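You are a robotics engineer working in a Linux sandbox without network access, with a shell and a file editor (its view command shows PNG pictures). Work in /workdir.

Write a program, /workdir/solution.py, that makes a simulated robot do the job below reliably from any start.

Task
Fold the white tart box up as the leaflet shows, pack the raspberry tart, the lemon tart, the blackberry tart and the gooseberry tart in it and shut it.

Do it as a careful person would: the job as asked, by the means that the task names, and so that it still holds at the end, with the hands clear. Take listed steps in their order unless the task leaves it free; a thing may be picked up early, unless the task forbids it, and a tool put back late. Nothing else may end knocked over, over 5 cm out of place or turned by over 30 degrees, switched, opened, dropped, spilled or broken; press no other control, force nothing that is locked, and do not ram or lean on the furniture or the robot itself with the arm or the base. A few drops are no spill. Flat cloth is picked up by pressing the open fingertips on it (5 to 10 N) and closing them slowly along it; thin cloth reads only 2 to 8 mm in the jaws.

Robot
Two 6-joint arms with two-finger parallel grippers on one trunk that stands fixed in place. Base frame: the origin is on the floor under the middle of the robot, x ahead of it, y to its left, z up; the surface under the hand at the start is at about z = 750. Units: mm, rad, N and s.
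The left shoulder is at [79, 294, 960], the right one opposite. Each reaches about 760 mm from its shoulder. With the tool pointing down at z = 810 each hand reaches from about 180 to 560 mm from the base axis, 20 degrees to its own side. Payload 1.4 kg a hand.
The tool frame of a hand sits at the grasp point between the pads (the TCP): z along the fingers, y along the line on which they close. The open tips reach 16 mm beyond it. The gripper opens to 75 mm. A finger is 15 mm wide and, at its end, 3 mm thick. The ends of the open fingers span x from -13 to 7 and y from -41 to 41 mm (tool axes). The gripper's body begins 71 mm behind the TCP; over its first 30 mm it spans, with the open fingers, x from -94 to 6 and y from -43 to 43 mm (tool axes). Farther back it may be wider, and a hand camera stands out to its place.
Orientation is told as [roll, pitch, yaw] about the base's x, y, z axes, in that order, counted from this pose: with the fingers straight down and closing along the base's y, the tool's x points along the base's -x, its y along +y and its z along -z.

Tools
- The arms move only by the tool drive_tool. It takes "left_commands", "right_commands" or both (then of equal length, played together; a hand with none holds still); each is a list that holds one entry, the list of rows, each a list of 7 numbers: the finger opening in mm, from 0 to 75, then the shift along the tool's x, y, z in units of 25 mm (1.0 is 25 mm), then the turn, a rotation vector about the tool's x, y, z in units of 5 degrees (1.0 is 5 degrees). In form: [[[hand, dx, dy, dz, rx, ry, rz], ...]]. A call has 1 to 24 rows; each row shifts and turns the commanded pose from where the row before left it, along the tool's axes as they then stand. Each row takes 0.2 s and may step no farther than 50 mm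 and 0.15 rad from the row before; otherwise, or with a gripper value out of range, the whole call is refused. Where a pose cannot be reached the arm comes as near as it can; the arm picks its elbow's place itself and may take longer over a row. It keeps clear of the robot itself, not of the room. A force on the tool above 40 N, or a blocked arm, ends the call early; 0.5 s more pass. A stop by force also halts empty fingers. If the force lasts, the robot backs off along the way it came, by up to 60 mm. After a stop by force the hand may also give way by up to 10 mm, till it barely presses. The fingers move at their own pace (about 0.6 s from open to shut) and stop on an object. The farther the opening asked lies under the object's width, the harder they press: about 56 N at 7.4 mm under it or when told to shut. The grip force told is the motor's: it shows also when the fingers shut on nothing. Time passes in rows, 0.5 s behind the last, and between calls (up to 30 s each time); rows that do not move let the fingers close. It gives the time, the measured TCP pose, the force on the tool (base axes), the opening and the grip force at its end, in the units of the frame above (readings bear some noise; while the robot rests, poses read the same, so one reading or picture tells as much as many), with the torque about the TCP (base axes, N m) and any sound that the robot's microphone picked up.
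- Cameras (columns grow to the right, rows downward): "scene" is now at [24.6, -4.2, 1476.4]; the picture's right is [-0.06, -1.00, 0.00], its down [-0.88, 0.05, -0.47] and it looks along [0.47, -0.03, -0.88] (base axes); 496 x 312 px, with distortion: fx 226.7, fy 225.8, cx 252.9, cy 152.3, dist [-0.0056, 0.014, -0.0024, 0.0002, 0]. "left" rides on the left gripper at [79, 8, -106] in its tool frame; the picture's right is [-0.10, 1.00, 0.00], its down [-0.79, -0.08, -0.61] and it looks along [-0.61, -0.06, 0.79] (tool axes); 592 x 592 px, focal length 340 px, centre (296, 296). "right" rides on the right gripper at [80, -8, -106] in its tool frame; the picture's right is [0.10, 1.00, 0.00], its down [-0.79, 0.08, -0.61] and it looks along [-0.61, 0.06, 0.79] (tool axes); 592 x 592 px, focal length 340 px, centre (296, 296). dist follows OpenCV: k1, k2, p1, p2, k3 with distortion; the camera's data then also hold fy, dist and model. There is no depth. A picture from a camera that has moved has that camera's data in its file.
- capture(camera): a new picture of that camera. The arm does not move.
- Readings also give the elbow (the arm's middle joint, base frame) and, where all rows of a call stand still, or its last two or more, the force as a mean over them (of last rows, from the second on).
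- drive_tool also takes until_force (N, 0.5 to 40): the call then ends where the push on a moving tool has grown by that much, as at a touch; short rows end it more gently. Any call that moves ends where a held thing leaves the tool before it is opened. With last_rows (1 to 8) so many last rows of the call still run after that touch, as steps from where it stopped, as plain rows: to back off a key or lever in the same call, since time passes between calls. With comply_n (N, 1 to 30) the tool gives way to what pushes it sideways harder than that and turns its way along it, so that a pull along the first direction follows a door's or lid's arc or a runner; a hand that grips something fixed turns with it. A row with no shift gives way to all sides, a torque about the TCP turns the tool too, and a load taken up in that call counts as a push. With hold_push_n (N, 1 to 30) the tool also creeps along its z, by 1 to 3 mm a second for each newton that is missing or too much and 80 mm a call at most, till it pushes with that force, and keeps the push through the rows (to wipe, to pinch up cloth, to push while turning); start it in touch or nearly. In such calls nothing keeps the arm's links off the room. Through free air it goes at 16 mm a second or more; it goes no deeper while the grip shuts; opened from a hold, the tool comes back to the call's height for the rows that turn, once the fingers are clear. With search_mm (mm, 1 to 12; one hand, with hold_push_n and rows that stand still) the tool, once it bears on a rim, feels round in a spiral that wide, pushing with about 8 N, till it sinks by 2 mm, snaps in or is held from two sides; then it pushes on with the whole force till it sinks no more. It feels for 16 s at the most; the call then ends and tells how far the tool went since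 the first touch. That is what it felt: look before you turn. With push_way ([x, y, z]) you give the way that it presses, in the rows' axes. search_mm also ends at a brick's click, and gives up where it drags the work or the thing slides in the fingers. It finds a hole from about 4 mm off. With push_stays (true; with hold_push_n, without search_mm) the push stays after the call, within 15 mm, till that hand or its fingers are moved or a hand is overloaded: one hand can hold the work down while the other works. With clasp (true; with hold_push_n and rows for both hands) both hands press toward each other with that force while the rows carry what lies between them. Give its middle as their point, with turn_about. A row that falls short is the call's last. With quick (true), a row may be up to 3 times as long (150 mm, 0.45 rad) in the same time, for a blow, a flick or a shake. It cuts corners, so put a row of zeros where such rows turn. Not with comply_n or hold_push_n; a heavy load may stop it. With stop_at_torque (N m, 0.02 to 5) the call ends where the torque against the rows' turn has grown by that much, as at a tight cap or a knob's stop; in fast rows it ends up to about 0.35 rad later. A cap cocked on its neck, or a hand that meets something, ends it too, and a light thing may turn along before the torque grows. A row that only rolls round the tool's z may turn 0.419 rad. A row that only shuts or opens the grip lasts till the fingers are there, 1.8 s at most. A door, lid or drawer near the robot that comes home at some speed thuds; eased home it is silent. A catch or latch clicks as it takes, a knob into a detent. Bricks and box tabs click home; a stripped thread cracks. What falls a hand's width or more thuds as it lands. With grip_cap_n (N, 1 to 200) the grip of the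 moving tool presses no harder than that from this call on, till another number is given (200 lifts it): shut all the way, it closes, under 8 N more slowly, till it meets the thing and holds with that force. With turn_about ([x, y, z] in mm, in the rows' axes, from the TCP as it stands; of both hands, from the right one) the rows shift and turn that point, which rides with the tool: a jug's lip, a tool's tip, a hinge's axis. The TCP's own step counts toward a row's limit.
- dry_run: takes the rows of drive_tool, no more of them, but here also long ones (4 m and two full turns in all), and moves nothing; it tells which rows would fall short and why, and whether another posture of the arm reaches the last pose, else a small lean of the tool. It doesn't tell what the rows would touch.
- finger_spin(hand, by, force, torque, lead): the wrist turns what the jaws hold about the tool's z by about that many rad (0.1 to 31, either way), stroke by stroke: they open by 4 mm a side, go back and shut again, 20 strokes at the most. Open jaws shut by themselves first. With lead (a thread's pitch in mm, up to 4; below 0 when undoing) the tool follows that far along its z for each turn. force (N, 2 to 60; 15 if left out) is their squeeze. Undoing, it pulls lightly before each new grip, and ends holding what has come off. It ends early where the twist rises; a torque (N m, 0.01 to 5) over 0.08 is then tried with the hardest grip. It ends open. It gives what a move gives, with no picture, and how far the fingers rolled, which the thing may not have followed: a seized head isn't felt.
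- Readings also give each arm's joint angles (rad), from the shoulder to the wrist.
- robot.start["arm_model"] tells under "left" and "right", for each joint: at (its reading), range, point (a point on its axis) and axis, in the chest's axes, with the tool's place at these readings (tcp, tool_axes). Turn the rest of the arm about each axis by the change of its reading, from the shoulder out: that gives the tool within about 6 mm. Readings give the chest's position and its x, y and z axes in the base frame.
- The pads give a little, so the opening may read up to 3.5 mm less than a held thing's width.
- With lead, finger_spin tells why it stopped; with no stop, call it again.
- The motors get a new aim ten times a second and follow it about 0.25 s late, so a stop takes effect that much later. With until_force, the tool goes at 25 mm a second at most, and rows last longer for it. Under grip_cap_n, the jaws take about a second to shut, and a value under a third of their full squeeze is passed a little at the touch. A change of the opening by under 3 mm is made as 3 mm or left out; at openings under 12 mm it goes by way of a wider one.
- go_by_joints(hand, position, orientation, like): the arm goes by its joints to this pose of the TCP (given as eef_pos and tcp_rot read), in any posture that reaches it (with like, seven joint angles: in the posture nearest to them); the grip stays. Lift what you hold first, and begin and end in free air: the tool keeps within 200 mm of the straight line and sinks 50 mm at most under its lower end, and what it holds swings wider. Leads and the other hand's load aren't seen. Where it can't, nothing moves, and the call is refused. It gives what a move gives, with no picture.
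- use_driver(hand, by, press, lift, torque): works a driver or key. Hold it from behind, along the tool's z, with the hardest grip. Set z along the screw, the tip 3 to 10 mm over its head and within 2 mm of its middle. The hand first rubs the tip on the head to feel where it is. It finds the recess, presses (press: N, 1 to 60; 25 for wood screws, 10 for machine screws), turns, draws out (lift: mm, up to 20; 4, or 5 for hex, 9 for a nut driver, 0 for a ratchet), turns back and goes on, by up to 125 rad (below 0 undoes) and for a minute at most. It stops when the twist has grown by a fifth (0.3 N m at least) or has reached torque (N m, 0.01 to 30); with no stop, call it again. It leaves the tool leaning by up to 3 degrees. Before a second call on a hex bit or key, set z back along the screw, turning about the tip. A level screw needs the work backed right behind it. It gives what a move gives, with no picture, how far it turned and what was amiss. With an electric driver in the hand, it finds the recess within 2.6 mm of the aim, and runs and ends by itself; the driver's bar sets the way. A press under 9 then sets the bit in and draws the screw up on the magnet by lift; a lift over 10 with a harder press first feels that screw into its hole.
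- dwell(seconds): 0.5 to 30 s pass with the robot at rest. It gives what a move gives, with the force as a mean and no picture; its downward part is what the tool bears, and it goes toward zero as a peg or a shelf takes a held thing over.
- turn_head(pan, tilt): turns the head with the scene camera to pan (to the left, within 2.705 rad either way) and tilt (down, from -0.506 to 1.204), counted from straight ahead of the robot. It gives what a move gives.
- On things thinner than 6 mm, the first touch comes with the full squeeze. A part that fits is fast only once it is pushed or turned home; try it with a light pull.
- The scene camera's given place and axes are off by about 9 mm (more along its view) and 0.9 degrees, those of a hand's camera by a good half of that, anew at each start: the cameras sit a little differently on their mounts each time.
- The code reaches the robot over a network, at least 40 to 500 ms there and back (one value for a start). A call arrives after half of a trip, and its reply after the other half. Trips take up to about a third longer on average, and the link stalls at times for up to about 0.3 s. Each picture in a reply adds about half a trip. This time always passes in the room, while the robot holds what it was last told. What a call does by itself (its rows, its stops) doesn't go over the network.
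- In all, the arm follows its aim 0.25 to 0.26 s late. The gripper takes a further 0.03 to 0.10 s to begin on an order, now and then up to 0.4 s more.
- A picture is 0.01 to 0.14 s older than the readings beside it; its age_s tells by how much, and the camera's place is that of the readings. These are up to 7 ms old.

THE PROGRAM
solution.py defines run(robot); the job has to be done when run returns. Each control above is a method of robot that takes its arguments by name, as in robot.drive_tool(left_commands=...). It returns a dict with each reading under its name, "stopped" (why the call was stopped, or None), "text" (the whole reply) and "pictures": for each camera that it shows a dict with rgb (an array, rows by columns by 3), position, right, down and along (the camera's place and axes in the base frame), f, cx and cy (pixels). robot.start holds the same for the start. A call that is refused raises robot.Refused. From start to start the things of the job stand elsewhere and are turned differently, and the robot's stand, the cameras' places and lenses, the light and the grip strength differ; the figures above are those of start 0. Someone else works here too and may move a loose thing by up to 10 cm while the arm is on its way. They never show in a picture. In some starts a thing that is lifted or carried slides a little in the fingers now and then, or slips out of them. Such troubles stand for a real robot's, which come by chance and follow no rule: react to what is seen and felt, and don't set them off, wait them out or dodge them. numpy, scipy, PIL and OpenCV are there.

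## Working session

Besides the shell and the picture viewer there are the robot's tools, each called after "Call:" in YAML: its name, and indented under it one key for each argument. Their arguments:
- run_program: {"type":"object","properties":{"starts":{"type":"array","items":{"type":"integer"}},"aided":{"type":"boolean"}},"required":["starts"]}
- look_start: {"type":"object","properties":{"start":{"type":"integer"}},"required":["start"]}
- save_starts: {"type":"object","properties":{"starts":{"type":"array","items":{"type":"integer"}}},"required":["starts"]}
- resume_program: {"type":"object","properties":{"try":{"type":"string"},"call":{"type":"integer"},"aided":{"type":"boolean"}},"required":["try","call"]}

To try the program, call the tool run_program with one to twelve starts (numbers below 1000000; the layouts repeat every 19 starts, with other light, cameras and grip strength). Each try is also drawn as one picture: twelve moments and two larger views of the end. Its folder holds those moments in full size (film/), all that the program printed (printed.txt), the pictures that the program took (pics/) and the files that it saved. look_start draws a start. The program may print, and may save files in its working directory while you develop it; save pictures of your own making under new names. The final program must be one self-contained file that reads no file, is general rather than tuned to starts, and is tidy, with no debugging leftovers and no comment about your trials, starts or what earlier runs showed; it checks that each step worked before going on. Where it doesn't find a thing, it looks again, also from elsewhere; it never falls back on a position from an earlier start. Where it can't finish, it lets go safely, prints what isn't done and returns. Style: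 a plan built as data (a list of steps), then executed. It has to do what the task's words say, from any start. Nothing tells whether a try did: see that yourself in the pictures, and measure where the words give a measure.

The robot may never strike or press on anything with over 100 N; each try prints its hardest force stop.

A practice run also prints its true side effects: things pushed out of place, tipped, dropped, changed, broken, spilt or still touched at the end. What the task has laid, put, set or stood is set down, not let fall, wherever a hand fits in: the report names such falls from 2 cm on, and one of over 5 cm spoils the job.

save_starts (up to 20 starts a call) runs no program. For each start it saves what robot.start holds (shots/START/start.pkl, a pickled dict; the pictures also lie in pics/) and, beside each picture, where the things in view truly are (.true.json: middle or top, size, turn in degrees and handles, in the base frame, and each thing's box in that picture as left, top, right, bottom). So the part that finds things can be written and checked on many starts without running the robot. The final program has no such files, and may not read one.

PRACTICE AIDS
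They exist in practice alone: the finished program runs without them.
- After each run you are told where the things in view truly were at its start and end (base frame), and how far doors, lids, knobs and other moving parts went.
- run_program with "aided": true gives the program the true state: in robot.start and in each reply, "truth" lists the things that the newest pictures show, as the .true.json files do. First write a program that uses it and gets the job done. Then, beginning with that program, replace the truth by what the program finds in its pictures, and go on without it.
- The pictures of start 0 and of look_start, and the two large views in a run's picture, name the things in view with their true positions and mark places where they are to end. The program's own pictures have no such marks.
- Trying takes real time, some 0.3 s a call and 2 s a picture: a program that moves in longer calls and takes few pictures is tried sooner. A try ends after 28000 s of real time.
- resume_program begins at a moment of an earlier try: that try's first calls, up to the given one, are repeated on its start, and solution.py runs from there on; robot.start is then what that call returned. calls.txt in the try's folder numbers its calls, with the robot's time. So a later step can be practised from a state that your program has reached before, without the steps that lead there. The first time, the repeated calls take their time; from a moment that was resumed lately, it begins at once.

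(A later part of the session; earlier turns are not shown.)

```bash
cd /workdir; cat crease.py
```

```text
class Crease:
    def __init__(s, key, point, out, length, flip=False, lean=0):
        s.key=key; s.p, s.u, s.L = np.r_[point, CARD], np.r_[out, 0.], length
        s.axis = np.cross(s.u, EZ)
        y = s.u * (-1 if flip else 1); s.side = -1 if flip else 1
        s.R = np.c_[np.cross(y, -EZ), y, -EZ] @ about(EY, -lean)
    def pose(s, d, phi, w, z=0, push=0, jaws=None):
        R = about(s.axis, phi) @ s.R
        return Pose(s.p - d * s.u + z * EZ + R[:, 1] * s.side * w / 2, R, w if jaws is None else jaws, -push * EZ)
def geom(c, d, al, s=0):
    a = np.radians(al); x, z = d + c.L * np.cos(a), c.L * np.sin(a); w = np.sqrt(x * x + z * z - s * s)
    return np.degrees(np.arctan2(z, x) - np.arctan2(s, w)), w
def face(c,a,w,r=16,hand=None,press=0):
    return Pose(c.p-1.5*EZ+about(c.axis,a)@c.u*r,about(c.axis,(a if hand is None else hand)-90)@c.R,w,-press*EZ)
def load(rig,h,c):
    return (np.array(rig.reply[h+'_ft_torque'])@rig.box.rotation)@c.axis*-1
def hold(rig,h,t):
    rig.reply=rig.robot.dwell(seconds=t); rig.after([h])
def travel(rig,h,p,z=90):
    g=rig.goals[h]
    rig.go(h,g.but(tip=[*g.tip[:2],max(g.tip[2],z)],push=(0,0,0)),p.but(tip=[*p.tip[:2],max(p.tip[2],z)]),p,spin=8)
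def nick(rig,h,c,top=32,N=17,S=12,d=18):
    t=-3; from_truth(rig)
    travel(rig,h,c.pose(d, t, 75, 22)); rig.go(h, c.pose(d, t, 75, 5), speed=6, rest=2)
    rig.go(h, c.pose(d, t, 75), c.pose(d, t, 75, 0, N), speed=3, rest=1)
    d=10
    rig.go(h, *[c.pose(d+(w-59)/2, t, w, 0, N, w-1.5) for w in (71,67,63,59)], speed=99, rest=1, grip_cap_n=200)
    rig.go(h, *[c.pose(d, p, 59, 0, N, 0) for p in np.arange(t,3,.6)], speed=99, grip_cap_n=S)
    rig.go(h,*[c.pose(d,*geom(c,d,a),0,N,0) for a in np.arange(6,top+.1,2)],speed=99)
    hold(rig,h,4); p,w=geom(c,d,top)
    rig.go(h,c.pose(d,p,75,0,N),speed=99,rest=1); rig.go(h,c.pose(d,p,75,0,0),c.pose(d,p,75,8,0),c.pose(d,0,75,8,0),spin=5)
def bite(rig,h,c,al,z=4,S=30,top=86):
    from_truth(rig); D=c.L*np.sin(np.radians(al))-z
    span=lambda a: D/np.tan(np.radians(a))+3/np.sin(np.radians(a))
    def at(a,w,out=0,jaws=0):
        a=np.radians(a); return Pose(c.p+c.u*(c.L*np.cos(a)+1.5*np.sin(a)+out-w/2)+EZ*(c.L*np.sin(a)-3-D),c.R,jaws)
    rig.go(h,at(al,75,12,75),speed=5,rest=1)
    rig.go(h,at(al,span(al)),speed=4,rest=3,grip_cap_n=S)
    rig.go(h,*[at(a,span(a)) for a in np.arange(al,top+.1,2 if al<30 else 4)],speed=99,grip_cap_n=200)
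    return c.L-D
def let_go(rig,h,c,a0,b,r):
    rig.go(h,*[face(c,a,0,r) for a in np.linspace(a0,b,8)],face(c,b,60,r+2),face(c,b,60,r+2),face(c,b,60,r+2),face(c,90,60,r+2).but(shift=c.u*15*(b<70)),spin=8)
def overfold(rig,h,c,top,r):
    rig.go(h,*[face(c,a,0,r,press=3) for a in np.arange(90,top+.1,4)],speed=99)
    hold(rig,h,8); let_go(rig,h,c,top,top*.6+3,r); rig.go(h,rig.goals[h].but(tip=[*rig.goals[h].tip[:2],70]))
def wall(rig,h,c,top):
    nick(rig,h,c); r=bite(rig,h,c,16); hold(rig,h,3); let_go(rig,h,c,86,60,r)
    r=bite(rig,h,c,45,14); overfold(rig,h,c,top,r)
def margin(rig,h,poses,other=None):
    arm=rig.arms[h]; o=rig.arms[[x for x in HANDS if x!=h][0]]; q=arm.q; m=1e9
    ob=o.balls(o.q if other is None else other,20)
    for i,p in enumerate(poses):
        q=rig.joints_for(h,p,q) if i else first_joints(rig,h,p)
        if q is None: return -99,None
        m=min(m,np.degrees(arm.chain.room(q))*2,arm.body_gap(q,p.width)-30,gap_between(arm.balls(q,p.width),ob)-28)
    return m,q
def first_joints(rig,h,p):
    arm=rig.arms[h]; W=rig.box.world(p.tip)-rig.box.rotation@p.rotation[:,2]*180-arm.chain.points[0]
    q=rig.joints_for(h,p,np.array([np.arctan2(W[1],W[0]),.6,1.5,.9,1.57,0]))
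    if q is not None: q[5]=(q[5]+np.pi)%(2*np.pi)-np.pi
    return q
def reach_to(rig,h,p,z=90):
    """turns the hand the way that its wrist allows"""
    g=rig.goals[h]; arm=rig.arms[h]; a=g.but(tip=[*g.tip[:2],max(g.tip[2],z)],push=(0,0,0)); b=p.but(tip=[*p.tip[:2],max(p.tip[2],z)])
    qa,qb=rig.joints_for(h,a,arm.q),first_joints(rig,h,b); mid=[]
    if qb is None: raise Trouble('no reach')
    if qa is not None:
        for s in (1/3,2/3):
            P,R=arm.true_pose(qa+(qb-qa)*s); t=a.tip+(b.tip-a.tip)*s; mid.append(Pose(t,rig.box.rotation.T@R,a.width+(b.width-a.width)*s))
    rig.go(h,a,*mid,b,p,spin=7.5)
travel=reach_to
def ear_path(sx,sy,flip,top=140,r=32,z=33):
    P=[]
    for b in np.arange(0,top+1,10):
        R=about(EZ,b*sx*sy); P.append(Pose(np.array([86.5*sx,88*sy,z])+R@EY*sy*r,R@attitude(90+180*flip),0))
    return P
def ear(rig,h,sx,sy,top=140):
    from_truth(rig)
    m,P=max(((margin(rig,h,P)[0],P) for P in (ear_path(sx,sy,f,top) for f in (0,1))),key=lambda x:x[0]); say('ear margin',round(m))
    p=P[0].but(width=50,shift=EX*sx*8)
    travel(rig,h,p.but(shift=EZ*35)); rig.go(h,p,speed=7); rig.go(h,P[0],speed=3,rest=3,grip_cap_n=200)
    rig.go(h,*P,spin=6); hold(rig,h,7)
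    k=int(top*.6/10+.5); rig.go(h,*P[:k-1:-1],P[k].but(width=30),P[k].but(width=30),P[k].but(width=30,shift=EZ*40),spin=7,speed=15)
def pin(rig,h,tip,R,N=10,w=0):
    p=Pose(tip,R,w); travel(rig,h,p.but(shift=EZ*20)); rig.go(h,p,p.but(push=-N*EZ),speed=6,rest=1)
def unpin(rig,h,z=60):
    g=rig.goals[h].but(push=(0,0,0)); rig.go(h,g,g.but(shift=EZ*z),speed=12)
def front_point(g,u,r,off=3.5):
    """a point over the inner wall's outer face for the front wall's angle g and the upper creases' sum u"""
    d=lambda a:np.array([0,np.cos(np.radians(a)),np.sin(np.radians(a))])
    h0=np.array([0,91.6,1.5]); h1=h0+48.9*d(g); h2=h1+6.8*d(g+u/2)
    return h2+r*d(g+u)+off*d(g+u-90),h0,(h1+h2)/2
def front_push(g,u,r,Mg,Mu):
    p,h0,h1=front_point(g,u,r); A=np.array([[-(p-h)[2],(p-h)[1]] for h in (h0,h1)])
    return np.r_[0,np.linalg.solve(A.T@A+30*np.eye(2),A.T@[Mg,Mu])*1000]
LEAN=0
def left_R(phi,flip=False): c=Crease('',[0,0],[0,1],1,flip,LEAN); return about(c.axis,phi)@c.R
def dirv(a): return np.array([0,np.cos(np.radians(a)),np.sin(np.radians(a))])
def curl(rig,path,R,r=33,wait=5):
    P=[Pose(front_point(g,u,r)[0],R,0,dirv(g+u+90)*F) for g,u,F in path]
    rig.go('left',*P,speed=4); hold(rig,'left',wait)
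def raise_wall(rig,R,g0,r=38,top=93,wait=7):
    h='left'; at=lambda g,F:Pose(np.array([0,91.6,1.5])+dirv(g)*r+dirv(g-90)*3.5,R,0,dirv(g+90)*F)
    rig.go(h,Pose([0,175,25],R,0),Pose([0,160,5],R,0),Pose([0,130,4],R,0),speed=6)
    rig.go(h,*[at(g,min(g-g0,45)/6) for g in np.linspace(g0+6,top,8)],speed=4); hold(rig,h,wait)
    rig.go(h,at(70,3),at(50,0),Pose([0,160,40],R,0),Pose([0,200,90],R,0),speed=7)
def straddle(rig,path,r=34,phi=0,flip=True):
    h='right'; R=left_R(phi,flip); u=about(EX,phi)@EY; P=[]
    for g,up,F,w in path:
        p=front_point(g,up,r,2)[0]; P.append(Pose(p+u*w/2,R,w,-EZ*F))
    travel(rig,h,P[0].but(shift=EZ*25),110); rig.go(h,P[0],speed=5)
    rig.go(h,*P,speed=2.5,rest=2,grip_cap_n=200); rig.go(h,P[-1].but(width=0),rest=4)
CR={'FS':Crease('FS',[86.5,0],[1,0],49.1),'NS':Crease('NS',[-86.5,0],[-1,0],49.1),'IW':Crease('IW',[0,144],[0,1],49.6),
    'FWg':Crease('FWg',[81.5,-240],[1,0],41.5),'NW':Crease('NW',[-81.5,-240],[-1,0],41.5),'FL':Crease('FL',[0,-314],[0,-1],41)}
def variant(c,flip,along=0): return Crease(c.key,c.p[:2]+c.axis[:2]*along,c.u[:2],c.L,flip)
def best(rig,h,c,top):
    o=[]
    for f in (0,1):
        v=variant(c,f); o.append((margin(rig,h,[v.pose(18,-3,75,0)]+[face(v,a,0) for a in range(70,top+1,10)]+[face(v,top,0)])[0],f,v))
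    say(c.key,'margins',[round(x[0]) for x in o]); return max(o,key=lambda x:x[0])[2]
def carry(rig,h,x,y,th):
    g=rig.goals[h].but(push=(0,0,0)); new=Frame(x,y,np.radians(th)); P=[]
    for s in np.linspace(0,1,6)[1:]:
        f=Frame(*(rig.box.values+(new.values-rig.box.values)*s)); P.append(Pose(rig.box.local(f.world(g.tip)),rig.box.rotation.T@f.rotation@g.rotation,g.width))
    rig.go(h,*P,speed=12,spin=3,rest=1); rig.set_box(new)
def side_grip(sx,y,z,flip,lean,w=0): return Pose([86.5*sx,y,z],about(EX,lean)@attitude(90+180*flip),w)
def tilt_path(p,sy,top,N=14):
    H=np.array([0,91.6*sy,1.5]); P=[]
    for a in np.arange(0,top+.1,5):
        R=about(EX,-a*sy); P.append(Pose(H+R@(p.tip-H),R@p.rotation,0,-EZ*(3+(N-3)*a/top)))
    return P
def tilt(rig,h,sy,top=90,lean=45,y=0,z=22,N=14):
    from_truth(rig); o=[]
    for sx in (-1,1):
        for f in (0,1):
            P=tilt_path(side_grip(sx,y*sy,z,f,lean*sy),sy,top,N); o.append((margin(rig,h,P)[0],sx,f,P))
    say('tilt margins',[(round(x[0]),x[1],x[2]) for x in o]); m,sx,f,P=max(o,key=lambda x:x[0])
    p=P[0].but(width=50,push=(0,0,0),shift=EX*sx*3)
    travel(rig,h,p.but(shift=EZ*55)); rig.go(h,p,speed=7); rig.go(h,P[0].but(push=(0,0,0)),speed=3,rest=3,grip_cap_n=200)
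    rig.go(h,*P,spin=4,speed=10); hold(rig,h,8); rig.go(h,*P[::-1],spin=6,speed=15); rig.go(h,p,rest=2); rig.go(h,p.but(shift=EZ*55),speed=15)
def straddle(rig,path,r=34,phi=-12,flip=False):
    h='right'; P=[]; from_truth(rig)
    for g,up,F,w,ph in path:
        p=front_point(g,up,r,2)[0]; P.append(Pose(p+about(EX,ph)@EY*w/2,left_R(ph,flip),w,-EZ*F))
    travel(rig,h,P[0].but(shift=EZ*25),110); rig.go(h,P[0],speed=5)
    rig.go(h,*P,speed=2.5,rest=2,grip_cap_n=200); rig.go(h,P[-1].but(width=0),rest=4)
    rig.go(h,P[-1].but(width=40,push=(0,0,0)),rest=2); rig.go(h,rig.goals[h].but(shift=EZ*70),speed=12)
STR=[(52,78,0,75,-12),(55,105,5,75,-12),(70,118,8,62,-12),(84,135,8,45,-10),(90,155,5,28,-5),(90,175,2,13,0)]
def moved(rig,p,f): return Pose(rig.box.local(f.world(p.tip)),rig.box.rotation.T@f.rotation@p.rotation,p.width,p.push)
def blend(a,b,s): return Frame(*(a.values+(b.values-a.values)*s))
def tilt(rig,h,sy,mid,end,lean=47,y=0,z=22,N=14,top=90):
    from_truth(rig); mid,end=[Frame(x,y_,np.radians(t)) for x,y_,t in (mid,end)]
    T=tilt_path(side_grip(-1,y*sy,z,sy<0,lean*sy),sy,top,N); n=len(T)-1
    P=[moved(rig,p,blend(rig.box,mid,min(1,i/n*1.3))) for i,p in enumerate(T)]; Q=[moved(rig,p,blend(end,mid,min(1,i/n*1.3))).but(push=p.push*.6) for i,p in enumerate(T)][::-1]
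    say('tilt margin',margin(rig,h,P)[0],margin(rig,h,Q)[0])
    p=T[0].but(width=50,push=(0,0,0),shift=EX*-3)
    travel(rig,h,p.but(shift=EZ*55)); rig.go(h,p,speed=7); rig.go(h,T[0].but(push=(0,0,0)),speed=3,rest=3,grip_cap_n=200)
    rig.go(h,*P,spin=4,speed=10); hold(rig,h,8); rig.go(h,*Q,spin=6,speed=15); rig.set_box(end); rig.go(h,p,rest=2); rig.go(h,p.but(shift=EZ*55),speed=15)
def pressing(R,u,point,H,w,F):
    """the outer finger's tip on a point"""
    return Pose(point-about(np.cross(u,EZ),H-90)@u*w/2,about(np.cross(u,EZ),H-90)@R,w,-EZ*F)
def inner_wall(rig,g0=52,r=28,grip=((52,0,0),(53,30,2),(55,60,4),(58,90,5)),press=((60,95,135,16,5),(66,105,115,30,7),(75,115,100,40,9),(82,125,90,45,10))):
    h='right'; from_truth(rig); R=left_R(0)
    at=lambda g,u,F,w=0,r=r:Pose(front_point(g,u,r,0)[0],left_R(g+u-90),w,-EZ*F)
    travel(rig,h,at(g0,0,0,50,70),110); rig.go(h,at(g0,0,0,50),speed=7); rig.go(h,at(g0,0,0),rest=4,grip_cap_n=200)
    rig.go(h,*[at(*x) for x in grip],spin=3,speed=8); hold(rig,h,3)
    P=[pressing(R,EY,front_point(g,u,r,2)[0],H,w,F) for g,u,H,w,F in press]
    rig.go(h,*P,spin=3,speed=4); hold(rig,h,7)
    rig.go(h,*[pressing(R,EY,front_point(g,u,r,2)[0],90,60,F) for g,u,F in ((70,110,4),(58,85,1),(52,70,0))],speed=6); rig.go(h,rig.goals[h].but(shift=[0,10,40]))
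FWC=Crease('FW',[0,91.6],[0,1],48.9)
def on_iw(g,u,r,F=0,w=0): return Pose(front_point(g,u,r,0)[0],left_R(g+u-90),w,-EZ*F)
def lift_front(rig):
    h='right'; c=Crease('IW',[0,141],[0,1],52.6); nick(rig,h,c,S=8); r=bite(rig,h,CR['IW'],16)-3
    rig.go(h,*[on_iw(g,u,r,2) for g,u in ((0,88),(10,88),(20,89),(30,91),(40,95),(50,100))],spin=3,speed=6); hold(rig,h,7)
    rig.go(h,on_iw(40,80,r),on_iw(28,58,r),on_iw(28,58,r+2,0,60),on_iw(28,58,r+2,0,60),on_iw(28,58,75,0,60),spin=6,speed=12)
def front_up(rig,H=52,r=30):
    h='right'; from_truth(rig); c=Crease('FW',[0,91.6],[0,1],48.9,False,LEAN); low=np.array([0,91.6+r,6.]); R=left_R(H-90); up=dirv(H+90)
    at=lambda w,s=0:Pose(low+up*w/2+dirv(H)*s,R,w)
    rig.go(h,at(75,80),spin=7); rig.go(h,at(75),speed=7,rest=1)
    rig.go(h,*[at(w) for w in (60,45,30,20)],face(c,H,0,r+3),speed=6,rest=3,grip_cap_n=200)
    rig.go(h,*[face(c,a,0,r+3,press=3) for a in np.arange(H,94.1,4)],speed=99); hold(rig,h,8)
    rig.go(h,*[face(c,a,0,r+3) for a in (80,68,56)],face(c,56,30,r+3),face(c,56,30,r+3),face(c,56,30,130),speed=12)
def inner_wall(rig,g0=52,r=28,grip=((52,5,0),(53,30,2),(55,60,4),(58,90,5)),press=((60,95,135,16,5),(66,105,115,30,7),(75,115,100,40,9),(82,125,90,45,10))):
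    h='right'; from_truth(rig); R=left_R(0)
    rig.go(h,on_iw(g0,5,70,0,60)); rig.go(h,on_iw(g0,5,r,0,60),speed=7); rig.go(h,on_iw(g0,5,r),rest=4,grip_cap_n=200)
    rig.go(h,*[on_iw(g,u,r,F) for g,u,F in grip],spin=3,speed=8); hold(rig,h,3)
    P=[pressing(R,EY,front_point(g,u,r,2)[0],H,w,F) for g,u,H,w,F in press]
    rig.go(h,*P,spin=3,speed=4); hold(rig,h,7)
    rig.go(h,*[pressing(R,EY,front_point(g,u,r,2)[0],90,60,F) for g,u,F in ((70,110,4),(58,85,1),(52,70,0))],speed=6); rig.go(h,rig.goals[h].but(shift=[0,10,40]))
def ease(rig,h,c,r,a=50):
    rig.go(h,face(c,90,50,r).but(shift=c.u*(r+4)*np.cos(np.radians(a))-EZ*r*(1-np.sin(np.radians(a)))*.5),speed=6,rest=1)
def wall(rig,h,c,top):
    nick(rig,h,c); r=bite(rig,h,c,16); hold(rig,h,3); ease(rig,h,c,r)
    r=bite(rig,h,c,45,14); overfold(rig,h,c,top,r)
def truth_shape(rig): return Shape({MINE[k]:v for k,v in angles(rig.reply).items()})
def sight(rig,h,free=(),reach=25,swing=8):
    if not hasattr(rig,'shape'): rig.shape=truth_shape(rig)
    if not hasattr(rig.robot,'r') or not hasattr(rig.robot.r,'finger_spin') or 'pictures' not in rig.robot.start:
        if 'truth' in rig.reply: from_truth(rig); rig.shape=truth_shape(rig)
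        return
    v=rig.look(h); f=fit_box(v,rig.box,rig.shape,reach,swing,free); tip=rig.box.world(rig.where(h).tip)
    cv2.imwrite(f'fit_{rig.robot.n:03d}.jpg',draw_fit(f))
    seen=f.pose[0]+f.pose[1]@v.rotation.T@(tip-v.position); T=v.rotation@f.pose[1].T; yaw=np.arctan2(T[1,0]-T[0,1],T[0,0]+T[1,1])
    o=tip-turn([0,0,yaw])@seen; b=tbox(rig.robot.last); A=angles(rig.robot.last); INV={v:k for k,v in MINE.items()}
    tb=Frame(b['centre'][0],b['centre'][1],np.radians(b['yaw']-180))
    say(f"  sight {f.share:.2f} {f.count:.0f} tip{seen.round(1).tolist()} vs truth{(seen-tb.local(tip)).round(1).tolist()} yaw{(np.degrees(yaw)-b['yaw']+360)%360-180:.1f} tilt{np.degrees(rotvec(T.T@turn([0,0,yaw])))[:2].round(1).tolist()}",*[f"{INV[k]}={f.shape.angles[k]:.0f}/{A.get(INV[k],-99):.0f}" for k in free])
    if f.share>.55: rig.set_box(Frame(o[0],o[1],yaw)); rig.shape=f.shape
    return f
def setang(rig,**k): rig.shape=rig.shape.but({MINE[n]:v for n,v in k.items()})
def nick(rig,h,c,top=32,N=17,S=12,d=18):
    t=-2.6
    travel(rig,h,c.pose(d, t, 75, 22)); sight(rig,h); rig.go(h, c.pose(d, t, 75, 6), speed=6, rest=2); sight(rig,h,reach=6,swing=2)
    rig.go(h, c.pose(d, t, 75, 5), rest=1); rig.settle(h,1.5,2,(1,1,0))
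    rig.go(h, c.pose(d, t, 75), c.pose(d, t, 75, 0, N), speed=3, rest=1); sight(rig,h,reach=6,swing=2)
    w1=c.L+12
    rig.go(h, *[c.pose(12+(w-w1)/2, t, w, 0, N, w-1.5) for w in np.linspace(75,w1,5)[1:]], speed=99, rest=1, grip_cap_n=200)
    rig.go(h, c.pose(12, t, w1, 0, N, 0), rest=3, grip_cap_n=S)
    w1=rig.reply[h+'_width']; d=w1-c.L
    if d<5: say('pin too near',d); d=12; w1=c.L+d
    rig.go(h, *[c.pose(d, p, w1, 0, N, 0) for p in np.arange(t,3,.6)],*[c.pose(d,*geom(c,d,a),0,N,0) for a in np.arange(6,top+.1,2)],speed=99)
    hold(rig,h,4); p,w=geom(c,d,top)
    rig.go(h,c.pose(d,p,75,0,N),speed=99,rest=1); rig.go(h,c.pose(d,p,75,0,0),c.pose(d,p,75,8,0),c.pose(d,0,75,8,0),spin=5)
    setang(rig,**{c.key:16}); sight(rig,h,[MINE[c.key]])
def bite(rig,h,c,al,z=4,S=30,top=86):
    D=c.L*np.sin(np.radians(al))-z
    span=lambda a: D/np.tan(np.radians(a))+3/np.sin(np.radians(a))
    def at(a,w,out=0,jaws=0):
        a=np.radians(a); return Pose(c.p+c.u*(c.L*np.cos(a)+1.5*np.sin(a)+out-w/2)+EZ*(c.L*np.sin(a)-3-D),c.R,jaws)
    rig.go(h,at(al,75,12,75),speed=5,rest=1)
    rig.go(h,at(al,span(al)),speed=4,rest=3,grip_cap_n=S)
    rig.go(h,*[at(a,span(a)) for a in np.arange(al,top+.1,2 if al<30 else 4)],speed=99,grip_cap_n=200)
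    return c.L-D
def wall(rig,h,c,top):
    k=MINE[c.key]; nick(rig,h,c); r=bite(rig,h,c,rig.shape.angles[k]); hold(rig,h,3); ease(rig,h,c,r)
    setang(rig,**{c.key:48}); sight(rig,h,[k])
    r=bite(rig,h,c,45,14); overfold(rig,h,c,top,r); setang(rig,**{c.key:top*.6-3}); sight(rig,h,[k])
def bite(rig,h,c,al,z=4,top=86):
    D=c.L*np.sin(np.radians(al))-z
    span=lambda a: D/np.tan(np.radians(a))+3/np.sin(np.radians(a))
    def at(a,w,out=0,jaws=0):
        a=np.radians(a); return Pose(c.p+c.u*(c.L*np.cos(a)+1.5*np.sin(a)+out-w/2)+EZ*(c.L*np.sin(a)-3-D),c.R,jaws)
    rig.go(h,at(al,75,10,75),speed=5,rest=1)
    w=span(al); rig.go(h,at(al,w+6,3,w+6),speed=4,rest=2,grip_cap_n=200)
    rig.go(h,at(al,w),at(al,w),*[at(a,span(a)) for a in np.arange(al,top+.1,2 if al<30 else 4)],speed=99)
    return c.L-D
def pinR(b,l,ro): return about(EZ,b)@about(EY,l)@about(EZ,ro)@DOWN
def ear(rig,h,sx,sy,top=140):
    k=('F' if sx>0 else 'N')+('Fe' if sy>0 else 'Be')
    m,P=max(((margin(rig,h,P)[0],P) for P in (ear_path(sx,sy,f,top) for f in (0,1))),key=lambda x:x[0]); say('ear margin',round(m))
    p=P[0].but(width=50,shift=EX*sx*9)
    travel(rig,h,p.but(shift=EZ*45)); sight(rig,h,reach=12,swing=4); rig.go(h,p,speed=9); rig.go(h,p.but(width=12),P[0],speed=3,rest=3,grip_cap_n=200)
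    rig.go(h,*P,spin=6); hold(rig,h,7)
    n=int(top*.6/10+.5); rig.go(h,*P[:n-1:-1],P[n].but(width=8),P[n].but(width=14),P[n].but(width=30),P[n].but(width=30,shift=EZ*40),spin=7,speed=15); setang(rig,**{k:80})
def lpin(rig,x,b,l=48,N=8):
    if rig.goals['left'].push.any(): unpin(rig,'left',40)
    pin(rig,'left',[x,176,4.5],pinR(b,l,270),N)
def ears(rig):
    lpin(rig,0,120); ear(rig,'right',1,1); ear(rig,'right',1,-1); ear(rig,'right',-1,-1); lpin(rig,60,85); ear(rig,'right',-1,1)
    unpin(rig,'left'); park(rig,'left')
def park(rig,h): reach_to(rig,h,Pose(rig.box.local([230,400 if h=='left' else -400,930]),rig.box.rotation.T@attitude(0),75))
```

```bash
cd /workdir; cat src/dev.py src/c_arm.py; cat lg; cat fake.py
```

```text
import pickle
BOTH = REC = True
np.set_printoptions(linewidth=200, suppress=True, precision=1)
SHORT = {'right side': 'NS', 'left side': 'FS', 'right front ear': 'NFe', 'left front ear': 'FFe', 'right back ear': 'NBe', 'left back ear': 'FBe',
         'front wall': 'FW', 'wall top': 'WT', 'inner wall': 'IW', 'back wall': 'BW', 'lid': 'LID', 'right lid wing': 'NW', 'left lid wing': 'FWg', 'lid flap': 'FL'}
def say(*a):
    with open('log.txt', 'a') as f: print(*a, file=f)
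def tbox(r):
    t = [t for t in r.get('truth', []) if t['name'] == 'white tart box']
    return t[0] if t else None
def angles(r):
    return {SHORT[t['name'][15:]]: t['now'] for t in r.get('truth', []) if 'now' in t and t['name'][15:] in SHORT}
class Spy:
    def __init__(s, robot): s.r = robot; s.n = 0; s.start = robot.start; s.Refused = robot.Refused; s.last = robot.start
    def __getattr__(s, k):
        f = getattr(s.r, k)
        def g(*a, **kw):
            s.n += 1; s.last = f(*a, **kw); return s.last
        return g
def dev_after(self, hands):
    r = self.reply; b = tbox(r)
    if REC:
      with open('rec.pkl', 'ab') as f: pickle.dump(dict(n=self.robot.n, hands=hands, r={k: v for k, v in r.items() if k != 'pictures'}, q={h: a.q for h, a in self.arms.items()}, m={h: a.joints(r) for h, a in self.arms.items()}), f)
    o = f"#{self.robot.n}"
    for h in HANDS:
        g, w = self.goals[h], self.where(h)
        if h not in hands and (w.tip[2] > 60 or not BOTH): continue
        o += f" {h[0]} g{g.tip.round(0).astype(int).tolist()} e{(w.tip-g.tip).round(1).tolist()} w{w.width:.0f} F{self.force(h).round(0).astype(int).tolist()} r{np.degrees(rotvec(w.rotation@g.rotation.T)).round(0).astype(int).tolist()} M{(np.array(r[h+'_ft_torque'])@self.box.rotation*100).round().astype(int).tolist()} G{r[h+'_gripper_force']:.0f}".replace(', ', ',')
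    if b: o += f" B{int(b['centre'][0])},{int(b['centre'][1])},{int(b['centre'][2])},{int((b['yaw']) % 360 - 180)}" + (f" tilt{b['tilt']}" if b['tilt'] else '')
    o += ' ' + ' '.join(f"{k}{v:.0f}" for k, v in sorted(angles(r).items()) if abs(v) >= 1)
    snd = [l for l in r['text'].split('\n') if not l.startswith(('stops so far', 't:', 'left_', 'right_', 'chest', 'head pan', 'left joints allow', 'right joints allow', 'stopped'))]
    say(o, r['stopped'] or '', *snd); checkpoint(self, 'at', quiet=True)
Rig.after = dev_after
def dev_calibrate(rig, n=6):
    b = tbox(rig.robot.start); guess = Frame(b['centre'][0], b['centre'][1], np.radians(b['yaw'] - 180)); rig.set_box(guess)
    park = {h: Pose(rig.box.local([230, 400 * s, 930]), rig.box.rotation.T @ attitude(0), 75) for h, s in (('left', 1), ('right', -1))}
    rig.park = park
    rig.move({h: [park[h]] for h in HANDS}); rig.look('scene')
    rng = np.random.default_rng(1)
    for h in HANDS[::-1]:
        arm = rig.arms[h]; pics = []
        while len(pics) < n:
            T = np.array([rng.uniform(-60, 60), rng.uniform(-150, 60) if h == 'right' else rng.uniform(0, 120), 0])
            W = rig.box.world(T) - arm.chain.points[0]; az = np.degrees(np.arctan2(W[1], W[0]) - rig.box.values[2])
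            R = attitude(az, rng.uniform(0, 25)) @ DOWN @ attitude(np.linspace(-80, 80, n)[len(pics)], rng.uniform(-10, 15), rng.uniform(-20, 20))
            tip = T - R @ np.array([-0.3, 0, 0.95]) * rng.uniform(190, 300) - R @ np.array([79, 0, -122])
            if tip[2] < 40 or tip[0] > 90: continue
            try: qs = rig.rows_for(h, rig.fill(rig.goals[h], [Pose(tip, R, 75), park[h]], 35, 7))[1]
            except Trouble: continue
            if min(arm.body_gap(q, 75) for q, *_ in qs) < 45: continue
            rig.go(h, Pose(tip, R, 75)); v = rig.look(h); pics.append(v.rgb)
            f = fit_camera(v, rig.box, 0.12)
            if f.share > 0.7: arm.add_sighting(arm.joints(rig.reply), f)
        arm.tips = v, find_finger_tips(pics), rig.reply[h + '_width']
        rig.go(h, park[h])
    rig.set_box(calibrate(list(rig.arms.values()), rig.box, guess))
    for h in HANDS: rig.goals[h] = rig.where(h)
    checkpoint(rig, 'cal')
import base64, io
RESUME = None
class _P(pickle.Pickler):
    def persistent_id(s, o): return 'spy' if isinstance(o, Spy) else None
    def reducer_override(s, o):
        if isinstance(o, type) and o.__name__ in globals() and globals()[o.__name__] is o and o.__module__ == __name__:
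            return eval, (f"__import__('builtins').DEVG['{o.__name__}']",)
        return NotImplemented
import builtins; builtins.DEVG = globals()
def checkpoint(rig, name, extra=None, quiet=False):
    reply = rig.reply; rig.reply = {k: v for k, v in reply.items() if k != 'pictures'}
    for a in rig.arms.values():
        if a.tips is not None: a.tips[0].rgb = None
    f = io.BytesIO(); _P(f).dump((rig, rig.robot.n, extra)); rig.reply = reply
    open(f'ck_{name}_{rig.robot.n}.pkl', 'wb').write(f.getvalue())
    if not quiet: say('== checkpoint', name, rig.robot.n)
def restore(robot):
    spy = Spy(robot)
    class U(pickle.Unpickler):
        def persistent_load(s, pid): return spy
    rig, spy.n, extra = U(io.BytesIO(base64.b64decode(RESUME))).load()
    if not hasattr(rig, 'goals'):
        rig.trim = {h: np.zeros(3) for h in HANDS}; rig.goals = {h: Pose(EZ, DOWN) for h in HANDS}; rig.goals = {h: rig.where(h) for h in HANDS}; rig.park = {h: Pose(*p, 75) for h, p in rig.park.items()}
    for a in rig.arms.values():
        if not hasattr(a, 'lead'): a.lead = np.zeros(6)
    return rig, extra
def from_truth(rig):
    b = tbox(rig.reply) or tbox(rig.robot.last)
    if not b: return
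    rig.set_box(Frame(b['centre'][0], b['centre'][1], np.radians(b['yaw'] % 360 - 180)))

MINE={'NS':'near side','FS':'far side','NFe':'near front ear','FFe':'far front ear','NBe':'near back ear','FBe':'far back ear','FW':'front wall','WT':'wall top','IW':'inner wall','BW':'back wall','LID':'lid','NW':'near wing','FWg':'far wing','FL':'flap'}
def draw_fit(f):
    im=f.view.rgb[...,::-1].copy(); o=f.outline(); found,w=nearest_steps(f.white,o.pixels,o.across,2.5); miss=np.abs(((found-o.pixels)*o.across).sum(1))
    for p,ok in zip(o.pixels,(miss<1.3)&(w>0)): cv2.circle(im,tuple((p*4).astype(int)),5,(0,160,0) if ok else (0,0,255),-1,cv2.LINE_AA,2)
    cv2.putText(im,'%.2f %d'%(f.share,f.count),(5,20),0,.7,(255,0,255),2); return im
def hand_balls(width):
    """The hand as balls (x, y, z, radius) in the tool frame."""
    finger = [(1, 1, 12, 4), (-3, 2, 0, 7), (-1, 4, -16, 7), (-16, 4, -14, 8), (-2, 6, -34, 9), (-22, 7, -32, 10),
              (-38, 7, -36, 9), (-3, 10, -54, 10), (-28, 10, -54, 12), (-56, 10, -54, 11), (-84, 10, -60, 11)]
    balls = [(x, side * (y + width / 2), z, r) for x, y, z, r in finger for side in (-1, 1)]
    balls += [(x, y, -80, 17) for x in (-10, -44, -78) for y in (-28, 0, 28)]
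    balls += [(-44, 0, z, 31) for z in (-112, -140, -168)] + [(79, 0, -112, 21), (45, 0, -120, 9), (15, 0, -122, 9)]
    return np.array(balls, float)


def gap_between(a, b):
    """The least distance between two sets of balls."""
    return (np.linalg.norm(a[:, None, :3] - b[None, :, :3], axis=2) - a[:, None, 3] - b[None, :, 3]).min()


class Arm:
    """One arm: its command, and the errors between what its motors read and where it truly is."""

    # Joint offsets, sag of three joints per N m, turn and shift of the camera on its mount.
    PRIOR = np.r_[np.zeros(6), 0.0012, 0.0016, 0.0065, np.zeros(6)]
    SPREAD = np.r_[np.full(6, 0.035), 0.0007, 0.0007, 0.002, np.full(3, 0.007), np.full(3, 4.0)]
    TIP_CORNER = np.array([5.9, 1.7, 15.7])

    def __init__(self, start, hand):
        self.hand, self.chain = hand, Chain(start, hand)
        self.errors = self.PRIOR.copy()
        self.command = read_pose(start, hand)
        self.q, self.lead = self.joints(start), np.zeros(6)
        view = View(start["pictures"][hand])
        position, rotation = self.command
        self.mount = rotation.T @ (view.position - position), rotation.T @ view.rotation
        self.sightings, self.touches, self.tips = [], [], None

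    def joints(self, reply):
        q = np.array(reply[self.hand + "_joint angles"])[Chain.JOINTS]
        exact = self.chain.inverse(*read_pose(reply, self.hand), q)
        return q if exact is None else exact

    def bend(self, weight, errors):
        return errors[:6] + np.r_[0, errors[6:9], 0, 0] * weight

    def true_pose(self, q, errors=None, weight=None):
        errors = self.errors if errors is None else errors
        weight = self.chain.weight(q) if weight is None else weight
        return self.chain.forward(q + self.bend(weight, errors))[:2]

    def camera_on(self, pose, errors=None):
        errors = self.errors if errors is None else errors
        return pose[0] + pose[1] @ (self.mount[0] + errors[12:]), pose[1] @ self.mount[1] @ turn(errors[9:12])

    def solve(self, position, rotation, q):
        """The motor angles that truly put the TCP at this pose, or None."""
        bend = self.bend(self.chain.weight(q), self.errors)
        true = self.chain.inverse(position, rotation, q + bend)
        return None if true is None else true - self.bend(self.chain.weight(true - bend), self.errors)

    def balls(self, q, width):
        """The hand, wrist and forearm as balls in the base frame."""
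        position, rotation, points, _ = self.chain.forward(q + self.errors[:6])
        balls = hand_balls(width)
        balls[:, :3] = balls[:, :3] @ rotation.T + position
        links = [np.r_[points[2] + (points[3] - points[2]) * share, 42] for share in np.linspace(0, 1, 7)]
        return np.vstack([balls, np.r_[points[4], 42], np.r_[(points[3] + points[4]) / 2, 40]] + links)

    def body_gap(self, q, width):
        """How far the hand and wrist are from the robot's platform and from the arms' feet."""
        x, y, z, radius = self.balls(q, width)[:-7].T
        platform = np.hypot(np.maximum(x - 146, 0), np.maximum(z - 835, 0))
        foot = np.hypot(np.maximum(np.hypot(x - 60, np.abs(y) - 300) - 40, 0), np.maximum(z - 990, 0))
        return (np.minimum(platform, foot) - radius).min()

    def misfits(self, errors, box):
        """Everything that was seen and felt against the model, in standard deviations."""
        parts = [(errors - self.PRIOR) / self.SPREAD]
        for q, weight, position, rotation, whiten in self.sightings:
            p, r = self.camera_on(self.true_pose(q, errors, weight), errors)
            parts.append(whiten @ np.r_[rotvec(box.rotation.T @ r @ rotation.T), box.local(p) - position])
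        for q, weight, corner, z in self.touches:
            p, r = self.true_pose(q, errors, weight)
            parts.append([((p + r @ corner)[2] - z) / 0.7])
        if self.tips is not None:
            view, pixels, width = self.tips
            corners = np.array([self.TIP_CORNER * [1, side, 1] + [0, side * width / 2, 0] for side in (-1, 1)])
            parts.append((view.project(corners, self.camera_on((np.zeros(3), np.eye(3)), errors)) - pixels).ravel() / 1.0)
        return np.concatenate(parts)

    def add_sighting(self, q, fit):
        covariance = fit.covariance + np.diag([0.003 ** 2] * 3 + [0.8 ** 2] * 3)
        self.sightings.append((q, self.chain.weight(q), *fit.pose, np.linalg.inv(np.linalg.cholesky(covariance))))


def calibrate(arms, box, guess):
    """Fits both arms' errors and the blank's place to all sightings; gives the blank's frame."""
    spread = np.array([10.0, 10.0, 0.03])

    def misfits(x):
        frame = Frame(*x[30:])
        return np.concatenate([arm.misfits(x[15 * i:15 * i + 15], frame) for i, arm in enumerate(arms)]
                              + [(x[30:] - guess.values) / spread])

    x = np.concatenate([arm.errors for arm in arms] + [box.values])
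    x = least_squares(misfits, x, x_scale=np.r_[Arm.SPREAD, Arm.SPREAD, spread], loss="soft_l1", f_scale=2.0, max_nfev=12).x
    for i, arm in enumerate(arms):
        arm.errors = x[15 * i:15 * i + 15]
    return Frame(*x[30:])
#!/bin/bash
d=$(ls -d /workdir/runs/${2}* | tail -1); echo $d; tail -n ${1:-60} $d/log.txt | sed -E "${S:-s/ M\[[^ ]*//}" | cut -c1-${W:-200}; tail -5 $d/printed.txt 2>/dev/null | cut -c1-300
"""kinematic stand-in: checks reach and arm-arm clearance of a resumed experiment"""
import runpy,sys,os,numpy as np,pickle,traceback
G=runpy.run_path('solution.py'); g=G['run'].__globals__
os.makedirs('/tmp/fk',exist_ok=True); os.chdir('/tmp/fk'); open('log.txt','w')
class Fake:
    class Refused(Exception): pass
    start={}
    def rep(s):
        r={'text':'','stopped':None,'t':0}
        for h,a in s.rig.arms.items():
            p,R=a.chain.forward(a.q)[:2]
            r[h+'_eef_pos']=p; r[h+'_tcp_rot']=g['Rotation'].from_matrix(R@g['DOWN']).as_euler('xyz'); r[h+'_joint angles']=np.insert(a.q,2,0)
            r[h+'_width']=s.rig.goals[h].width; r[h+'_contact_force']=[0,0,0]; r[h+'_gripper_force']=0; r[h+'_ft_torque']=[0,0,0]
        return r
    def __getattr__(s,k): return lambda **kw: s.rep()
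F=Fake(); old=g['restore']
def restore(robot):
    rig,e=old(robot); F.rig=rig; return rig,e
import collections; g['angles']=lambda r:collections.defaultdict(lambda:30.); g['restore']=restore; g['checkpoint']=lambda *a,**k:None
Rig=g['Rig']; rows_for=Rig.rows_for; pend={}
def rf(self,hand,poses):
    o=rows_for(self,hand,poses); pend[hand]=o; return o
Rig.rows_for=rf
def after(self,hands):
    self.reply=F.rep(); n=len(pend[hands[0]][0]); worst=1e9; low=1e9
    for i in range(n):
        B=[a.balls(pend[h][1][i][0],pend[h][0][i][0]) if h in hands else a.balls(a.q,self.goals[h].width) for h,a in self.arms.items()]
        worst=min(worst,g['gap_between'](*B)); low=min([low]+[(b[4:,2]-b[4:,3]).min()-750 for b,h in zip(B,self.arms) if not self.goals[h].push.any()])
    body=min(self.arms[h].body_gap(x[0],40) for h in hands for x in pend[h][1])
    if worst<30 or low<-1 or body<30: print('call',self.robot.n,hands,'gap',round(worst),'low',round(low),'body',round(body))
if 'drag' in g:
    od=g['drag']
    def nd(rig,h,x,y,th,*a,**k): od(rig,h,x,y,th,*a,**k); rig.set_box(g['Frame'](x,y,np.radians(th)))
    g['drag']=nd
Rig.after=after; Rig.look=lambda s,c: s.robot.capture(camera=c)
try: G['run'](F); print('fake ok')
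except Exception as e: print('FAKE FAIL',repr(e),[f'{f.name}:{f.line[:80]}' for f in traceback.extract_tb(e.__traceback__)[1:-2]][-3:])
```

```bash
cd /workdir; cat src/b_vision.py
```

```text
class View:
    """A picture and the pose of its camera."""

    def __init__(self, picture):
        self.rgb = np.ascontiguousarray(picture["rgb"])
        self.focal = np.array([picture["f"], picture.get("fy", picture["f"])])
        self.centre = np.array([picture["cx"], picture["cy"]])
        self.dist = np.array(picture.get("dist", np.zeros(5)), float)
        self.position = np.array(picture["position"], float)
        self.rotation = orthonormal(np.array([picture["right"], picture["down"], picture["along"]]).T)
        self.size = np.array(self.rgb.shape[1::-1])

    def project(self, points, pose=None):
        position, rotation = pose or (self.position, self.rotation)
        local = (points - position) @ rotation
        depth = np.maximum(local[..., 2], 1e-3)
        x, y = local[..., 0] / depth, local[..., 1] / depth
        if self.dist.any():
            k1, k2, p1, p2, k3 = self.dist
            r2 = np.minimum(x * x + y * y, 3.0)
            k = 1 + r2 * (k1 + r2 * (k2 + r2 * k3))
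            x, y = x * k + 2 * p1 * x * y + p2 * (r2 + 2 * x * x), y * k + p1 * (r2 + 2 * y * y) + 2 * p2 * x * y
        return np.stack([x, y], -1) * self.focal + self.centre

    def rays(self, pixels):
        xy = (np.asarray(pixels, float) - self.centre) / self.focal
        if self.dist.any():
            xy = cv2.undistortPoints(xy.reshape(-1, 1, 2), np.eye(3), self.dist).reshape(xy.shape)
        return np.concatenate([xy, np.ones(xy.shape[:-1] + (1,))], -1) @ self.rotation.T

    def on_level(self, pixels, z):
        rays = self.rays(pixels)
        return self.position + rays * ((z - self.position[2]) / rays[..., 2])[..., None]

    def inside(self, pixels, border=4):
        return ((pixels > border) & (pixels < self.size - 1 - border)).all(-1)

    def whiteness(self, blur=0.8):
        """High on the card, low on the wood."""
        return np.log(cv2.GaussianBlur(self.rgb[..., 2].astype(np.float32), (0, 0), blur) + 20)

    def dark(self):
        """Where the black parts of the robot are."""
        value = self.rgb.max(2)
        mask = (value < 0.5 * np.percentile(value, 75)).astype(np.uint8)
        return cv2.dilate(cv2.morphologyEx(mask, cv2.MORPH_OPEN, np.ones((7, 7))), np.ones((9, 9))) > 0


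class Frame:
    """Where the box lies on the table."""

    def __init__(self, x, y, yaw):
        self.values = np.array([x, y, yaw], float)
        self.origin, self.rotation = np.array([x, y, TABLE]), turn([0, 0, yaw])

    def world(self, points):
        return np.asarray(points, float) @ self.rotation.T + self.origin

    def local(self, points):
        return (np.asarray(points, float) - self.origin) @ self.rotation


def in_front(view, pose, polygon):
    """The part of a polygon that lies before the camera."""
    depth = (polygon - pose[0]) @ pose[1][:, 2] - 15
    kept = []
    for i in range(len(polygon)):
        if depth[i - 1] * depth[i] < 0:
            kept.append(polygon[i] + (polygon[i - 1] - polygon[i]) * depth[i] / (depth[i] - depth[i - 1]))
        if depth[i] >= 0:
            kept.append(polygon[i])
    return kept


def silhouette(view, pose, shape):
    """The pixels that the card covers."""
    mask = np.zeros(view.size[::-1], np.uint8)
    for faces in shape.faces():
        corners = in_front(view, pose, faces[0]) + in_front(view, pose, faces[1])
        if len(corners) > 2:
            pixels = np.round(view.project(np.array(corners), pose) * 4).astype(np.int32)
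            cv2.fillConvexPoly(mask, cv2.convexHull(pixels), 1, shift=2)
    return mask > 0


class Outline:
    """Those edge samples of a shape that a camera sees against the background."""

    def __init__(self, view, pose, shape, hidden):
        points, out, normals = shape.edges()
        along = np.cross(out, normals)
        pixels = view.project(points, pose)
        tangent = view.project(points + along, pose) - pixels
        length = np.linalg.norm(tangent, axis=1) + 1e-9
        across = np.c_[-tangent[:, 1], tangent[:, 0]] / length[:, None]
        across *= np.sign(((view.project(points + out, pose) - pixels) * across).sum(1))[:, None]
        face = np.sign(((view.project(points + normals, pose) - pixels) * across).sum(1)) * CARD / 2
        points = points + normals * face[:, None]
        pixels, covered = view.project(points, pose), silhouette(view, pose, shape)
        seen = view.inside(pixels, 8) & ((points - pose[0]) @ pose[1][:, 2] > 30)
        for mask, offset in ((hidden, 0), (covered, 2.5), (covered, 5)):
            columns, rows = np.round(pixels[seen] + across[seen] * offset).astype(int).T
            seen[seen] = ~mask[rows, columns]
        self.seen, self.face = seen, face[seen, None]
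        self.points, self.pixels, self.across = points[seen], pixels[seen], across[seen]
        self.weight = np.minimum(length[seen], 1.0)

    def on(self, shape):
        """The same samples with the creases at other angles."""
        points, _, normals = shape.edges()
        return points[self.seen] + normals[self.seen] * self.face


def nearest_steps(white, pixels, across, reach):
    """The strongest step from card to wood within reach of each pixel, and a weight for it."""
    offsets = np.arange(-reach - 1, reach + 1.01, 0.25)
    line = pixels[:, None] + across[:, None] * offsets[None, :, None]
    profile = map_coordinates(white, [line[..., 1], line[..., 0]], order=1, mode="nearest")
    steps = profile[:, :-8] - profile[:, 8:]
    best, height = steps.argmax(1), steps.max(1)
    weight = np.clip(height / 0.12, 0, 1) * (height > 0.035) * (best > 0) * (best < steps.shape[1] - 1)
    return pixels + across * offsets[4:-4][best][:, None], weight


class Fit:
    """A camera's pose in the box frame and the card's shape, fitted to the card's edges in a picture."""

    def __init__(self, view, pose, shape, spread):
        self.view, self.pose, self.shape = view, pose, shape
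        self.white, self.hidden = view.whiteness(), view.dark()
        self.guess, self.prior = pose, np.diag(np.array(spread, float) ** -2)
        self.share, self.count, self.covariance = 0.0, 0.0, None

    def outline(self):
        return Outline(self.view, self.pose, self.shape, self.hidden)

    def search(self, positions, rotations, blur):
        """How well the outline lies on edges from each of these camera poses."""
        outline = self.outline()
        some = slice(None, None, len(outline.points) // 150 + 1)
        smooth = cv2.GaussianBlur(self.white, (0, 0), blur)
        slope = np.stack([cv2.Sobel(smooth, cv2.CV_32F, 1, 0), cv2.Sobel(smooth, cv2.CV_32F, 0, 1)], -1) * blur / 8
        slope[self.hidden] = slope[[0, -1]] = slope[:, [0, -1]] = 0
        pixels = self.view.project(outline.points[some], (positions[:, None], rotations))
        pixels = np.clip(pixels + 0.5, 0, self.view.size - 1).astype(int)
        rise = -(slope[pixels[..., 1], pixels[..., 0]] * outline.across[some]).sum(-1)
        return np.clip(rise, -0.036, 0.036) @ outline.weight[some]

    def refine(self, reaches, free=()):
        """Draws the outline onto the edges within ever smaller reaches; free names the creases that may turn."""
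        first = self.shape
        for reach in reaches:
            outline = self.outline()
            if outline.weight.sum() < 12:
                self.share = 0.0
                return
            found, weight = nearest_steps(self.white, outline.pixels, outline.across, reach)
            turned = [outline.on(self.shape.but({name: self.shape.angles[name] + 1})) - outline.points for name in free]
            change = np.zeros(len(free))
            for _ in range(3):
                position, rotation = self.pose
                points = outline.points + sum(way * degrees for way, degrees in zip(turned, change))
                local, normal = (points - position) @ rotation, outline.across
                miss = ((self.view.project(points, self.pose) - found) * normal).sum(1)
                pull = np.c_[normal, -(normal * local[:, :2]).sum(1) / local[:, 2]] * self.view.focal[0] / local[:, 2:] @ rotation.T
                jac = np.column_stack([np.cross(pull, points - position), -pull] + [(pull * way).sum(1) for way in turned])
                trust = weight * outline.weight / (1 + (4 * miss / reach) ** 2)
                prior = block_diag(self.prior, np.eye(len(free)) / 3.0 ** 2)
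                away = np.r_[rotvec(rotation @ self.guess[1].T), position - self.guess[0],
                             np.array([self.shape.angles[name] - first.angles[name] for name in free]) + change]
                information = jac.T @ (jac * trust[:, None]) / 4 + prior
                step = -np.linalg.solve(information, jac.T @ (trust * miss) / 4 + prior @ away)
                self.pose, change = (position + step[3:6], turn(step[:3]) @ rotation), change + step[6:]
            self.shape = self.shape.but({name: self.shape.angles[name] + degrees for name, degrees in zip(free, change)})
        self.count = outline.weight @ ((np.abs(miss) < 1.3) & (weight > 0))
        self.share = self.count / max(outline.weight.sum(), 30)
        self.covariance = np.linalg.inv(information)[:6, :6]

    def best_of(self, positions, rotations, blur, free=()):
        """Tries the most promising of these camera poses and keeps the one that fits best."""
        score, shape, tried = self.search(positions, rotations, blur), self.shape, []
        points = self.outline().points[::10]
        if len(points) < 2:
            return self
        pixels = self.view.project(points, (positions[:, None], rotations))
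        for _ in range(4):
            best = score.argmax()
            score[np.median(np.linalg.norm(pixels - pixels[best], axis=2), axis=1) < 4 * blur] = -np.inf
            self.pose, self.shape = (positions[best], rotations[best]), shape
            self.refine([4 * blur, 3 * blur, 2 * blur, 1.5 * blur, 3, 2.5, 2.5], free)
            tried.append((self.share, self.count, self.pose, self.shape, self.covariance))
            if self.share > 0.8:
                break
        self.share, self.count, self.pose, self.shape, self.covariance = max(tried, key=lambda entry: entry[0])
        return self


def lattice(*spans):
    """All combinations of values from -reach to reach, for pairs of reach and step."""
    axes = [np.arange(-round(reach / step), round(reach / step) + 1) * step for reach, step in spans]
    return np.stack(np.meshgrid(*axes), -1).reshape(-1, len(spans))


def fit_camera(view, box, span):
    """Fits a hand's camera to the flat blank when the hand may point elsewhere by span (rad)."""
    position, rotation = box.local(view.position), box.rotation.T @ view.rotation
    turns = Rotation.from_rotvec(lattice((span, 0.012), (span, 0.012), (0.05, 0.025))).as_matrix()
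    fit = Fit(view, (position, rotation), Shape({}), [0.05] * 3 + [8.0] * 3)
    return fit.best_of(np.tile(position, (len(turns), 1)), rotation @ turns, 3.0)


def fit_box(view, box, shape, reach, swing, free=()):
    """Fits the card when it may have slid by reach (mm) and turned by swing (degrees)."""
    position, rotation = box.local(view.position), box.rotation.T @ view.rotation
    fit = Fit(view, (position, rotation), shape, [0.015, 0.015, 1.0, 100.0, 100.0, 2.0])
    points = fit.outline().points
    if len(points) < 12:
        return fit
    distance = np.linalg.norm(points - position, axis=1)
    pivot = np.average(points, 0, distance ** -2) * [1, 1, 0]
    step = max(reach / 11, np.percentile(distance, 25) * 5 / view.focal[0])
    moves = lattice((reach, step), (reach, step), (np.radians(swing), step / 150))
    turns = Rotation.from_rotvec(moves[:, 2:] * EZ).as_matrix()
    blur = 0.55 * step * view.focal[0] / np.percentile(distance, 25)
    return fit.best_of(turns @ (position - pivot) + pivot + moves * [1, 1, 0], turns @ rotation, blur, free)


def find_finger_tips(pictures):
    """The pixels of the two open finger tips, from pictures with changing backgrounds."""
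    value = np.median([cv2.GaussianBlur(p.max(2).astype(np.float32), (0, 0), 0.6) for p in pictures], 0)
    tips = []
    for left in (140, 330):
        window = cv2.resize(value[210:330, left:left + 120], None, fx=4, fy=4, interpolation=cv2.INTER_LINEAR)
        level = (np.percentile(window, 4) + np.percentile(window, 70)) / 2
        _, labels = cv2.connectedComponents((window < level).astype(np.uint8))
        lowest = labels[-1][labels[-1] > 0]
        if not len(lowest):
            return None
        rows, columns = np.nonzero(labels == np.bincount(lowest).argmax())
        if rows.min() < 8:
            return None
        tips.append([left + (columns[rows <= rows.min() + 10].mean() - 1.5) / 4, 210 + (rows.min() - 2) / 4])
    return np.array(tips)
```

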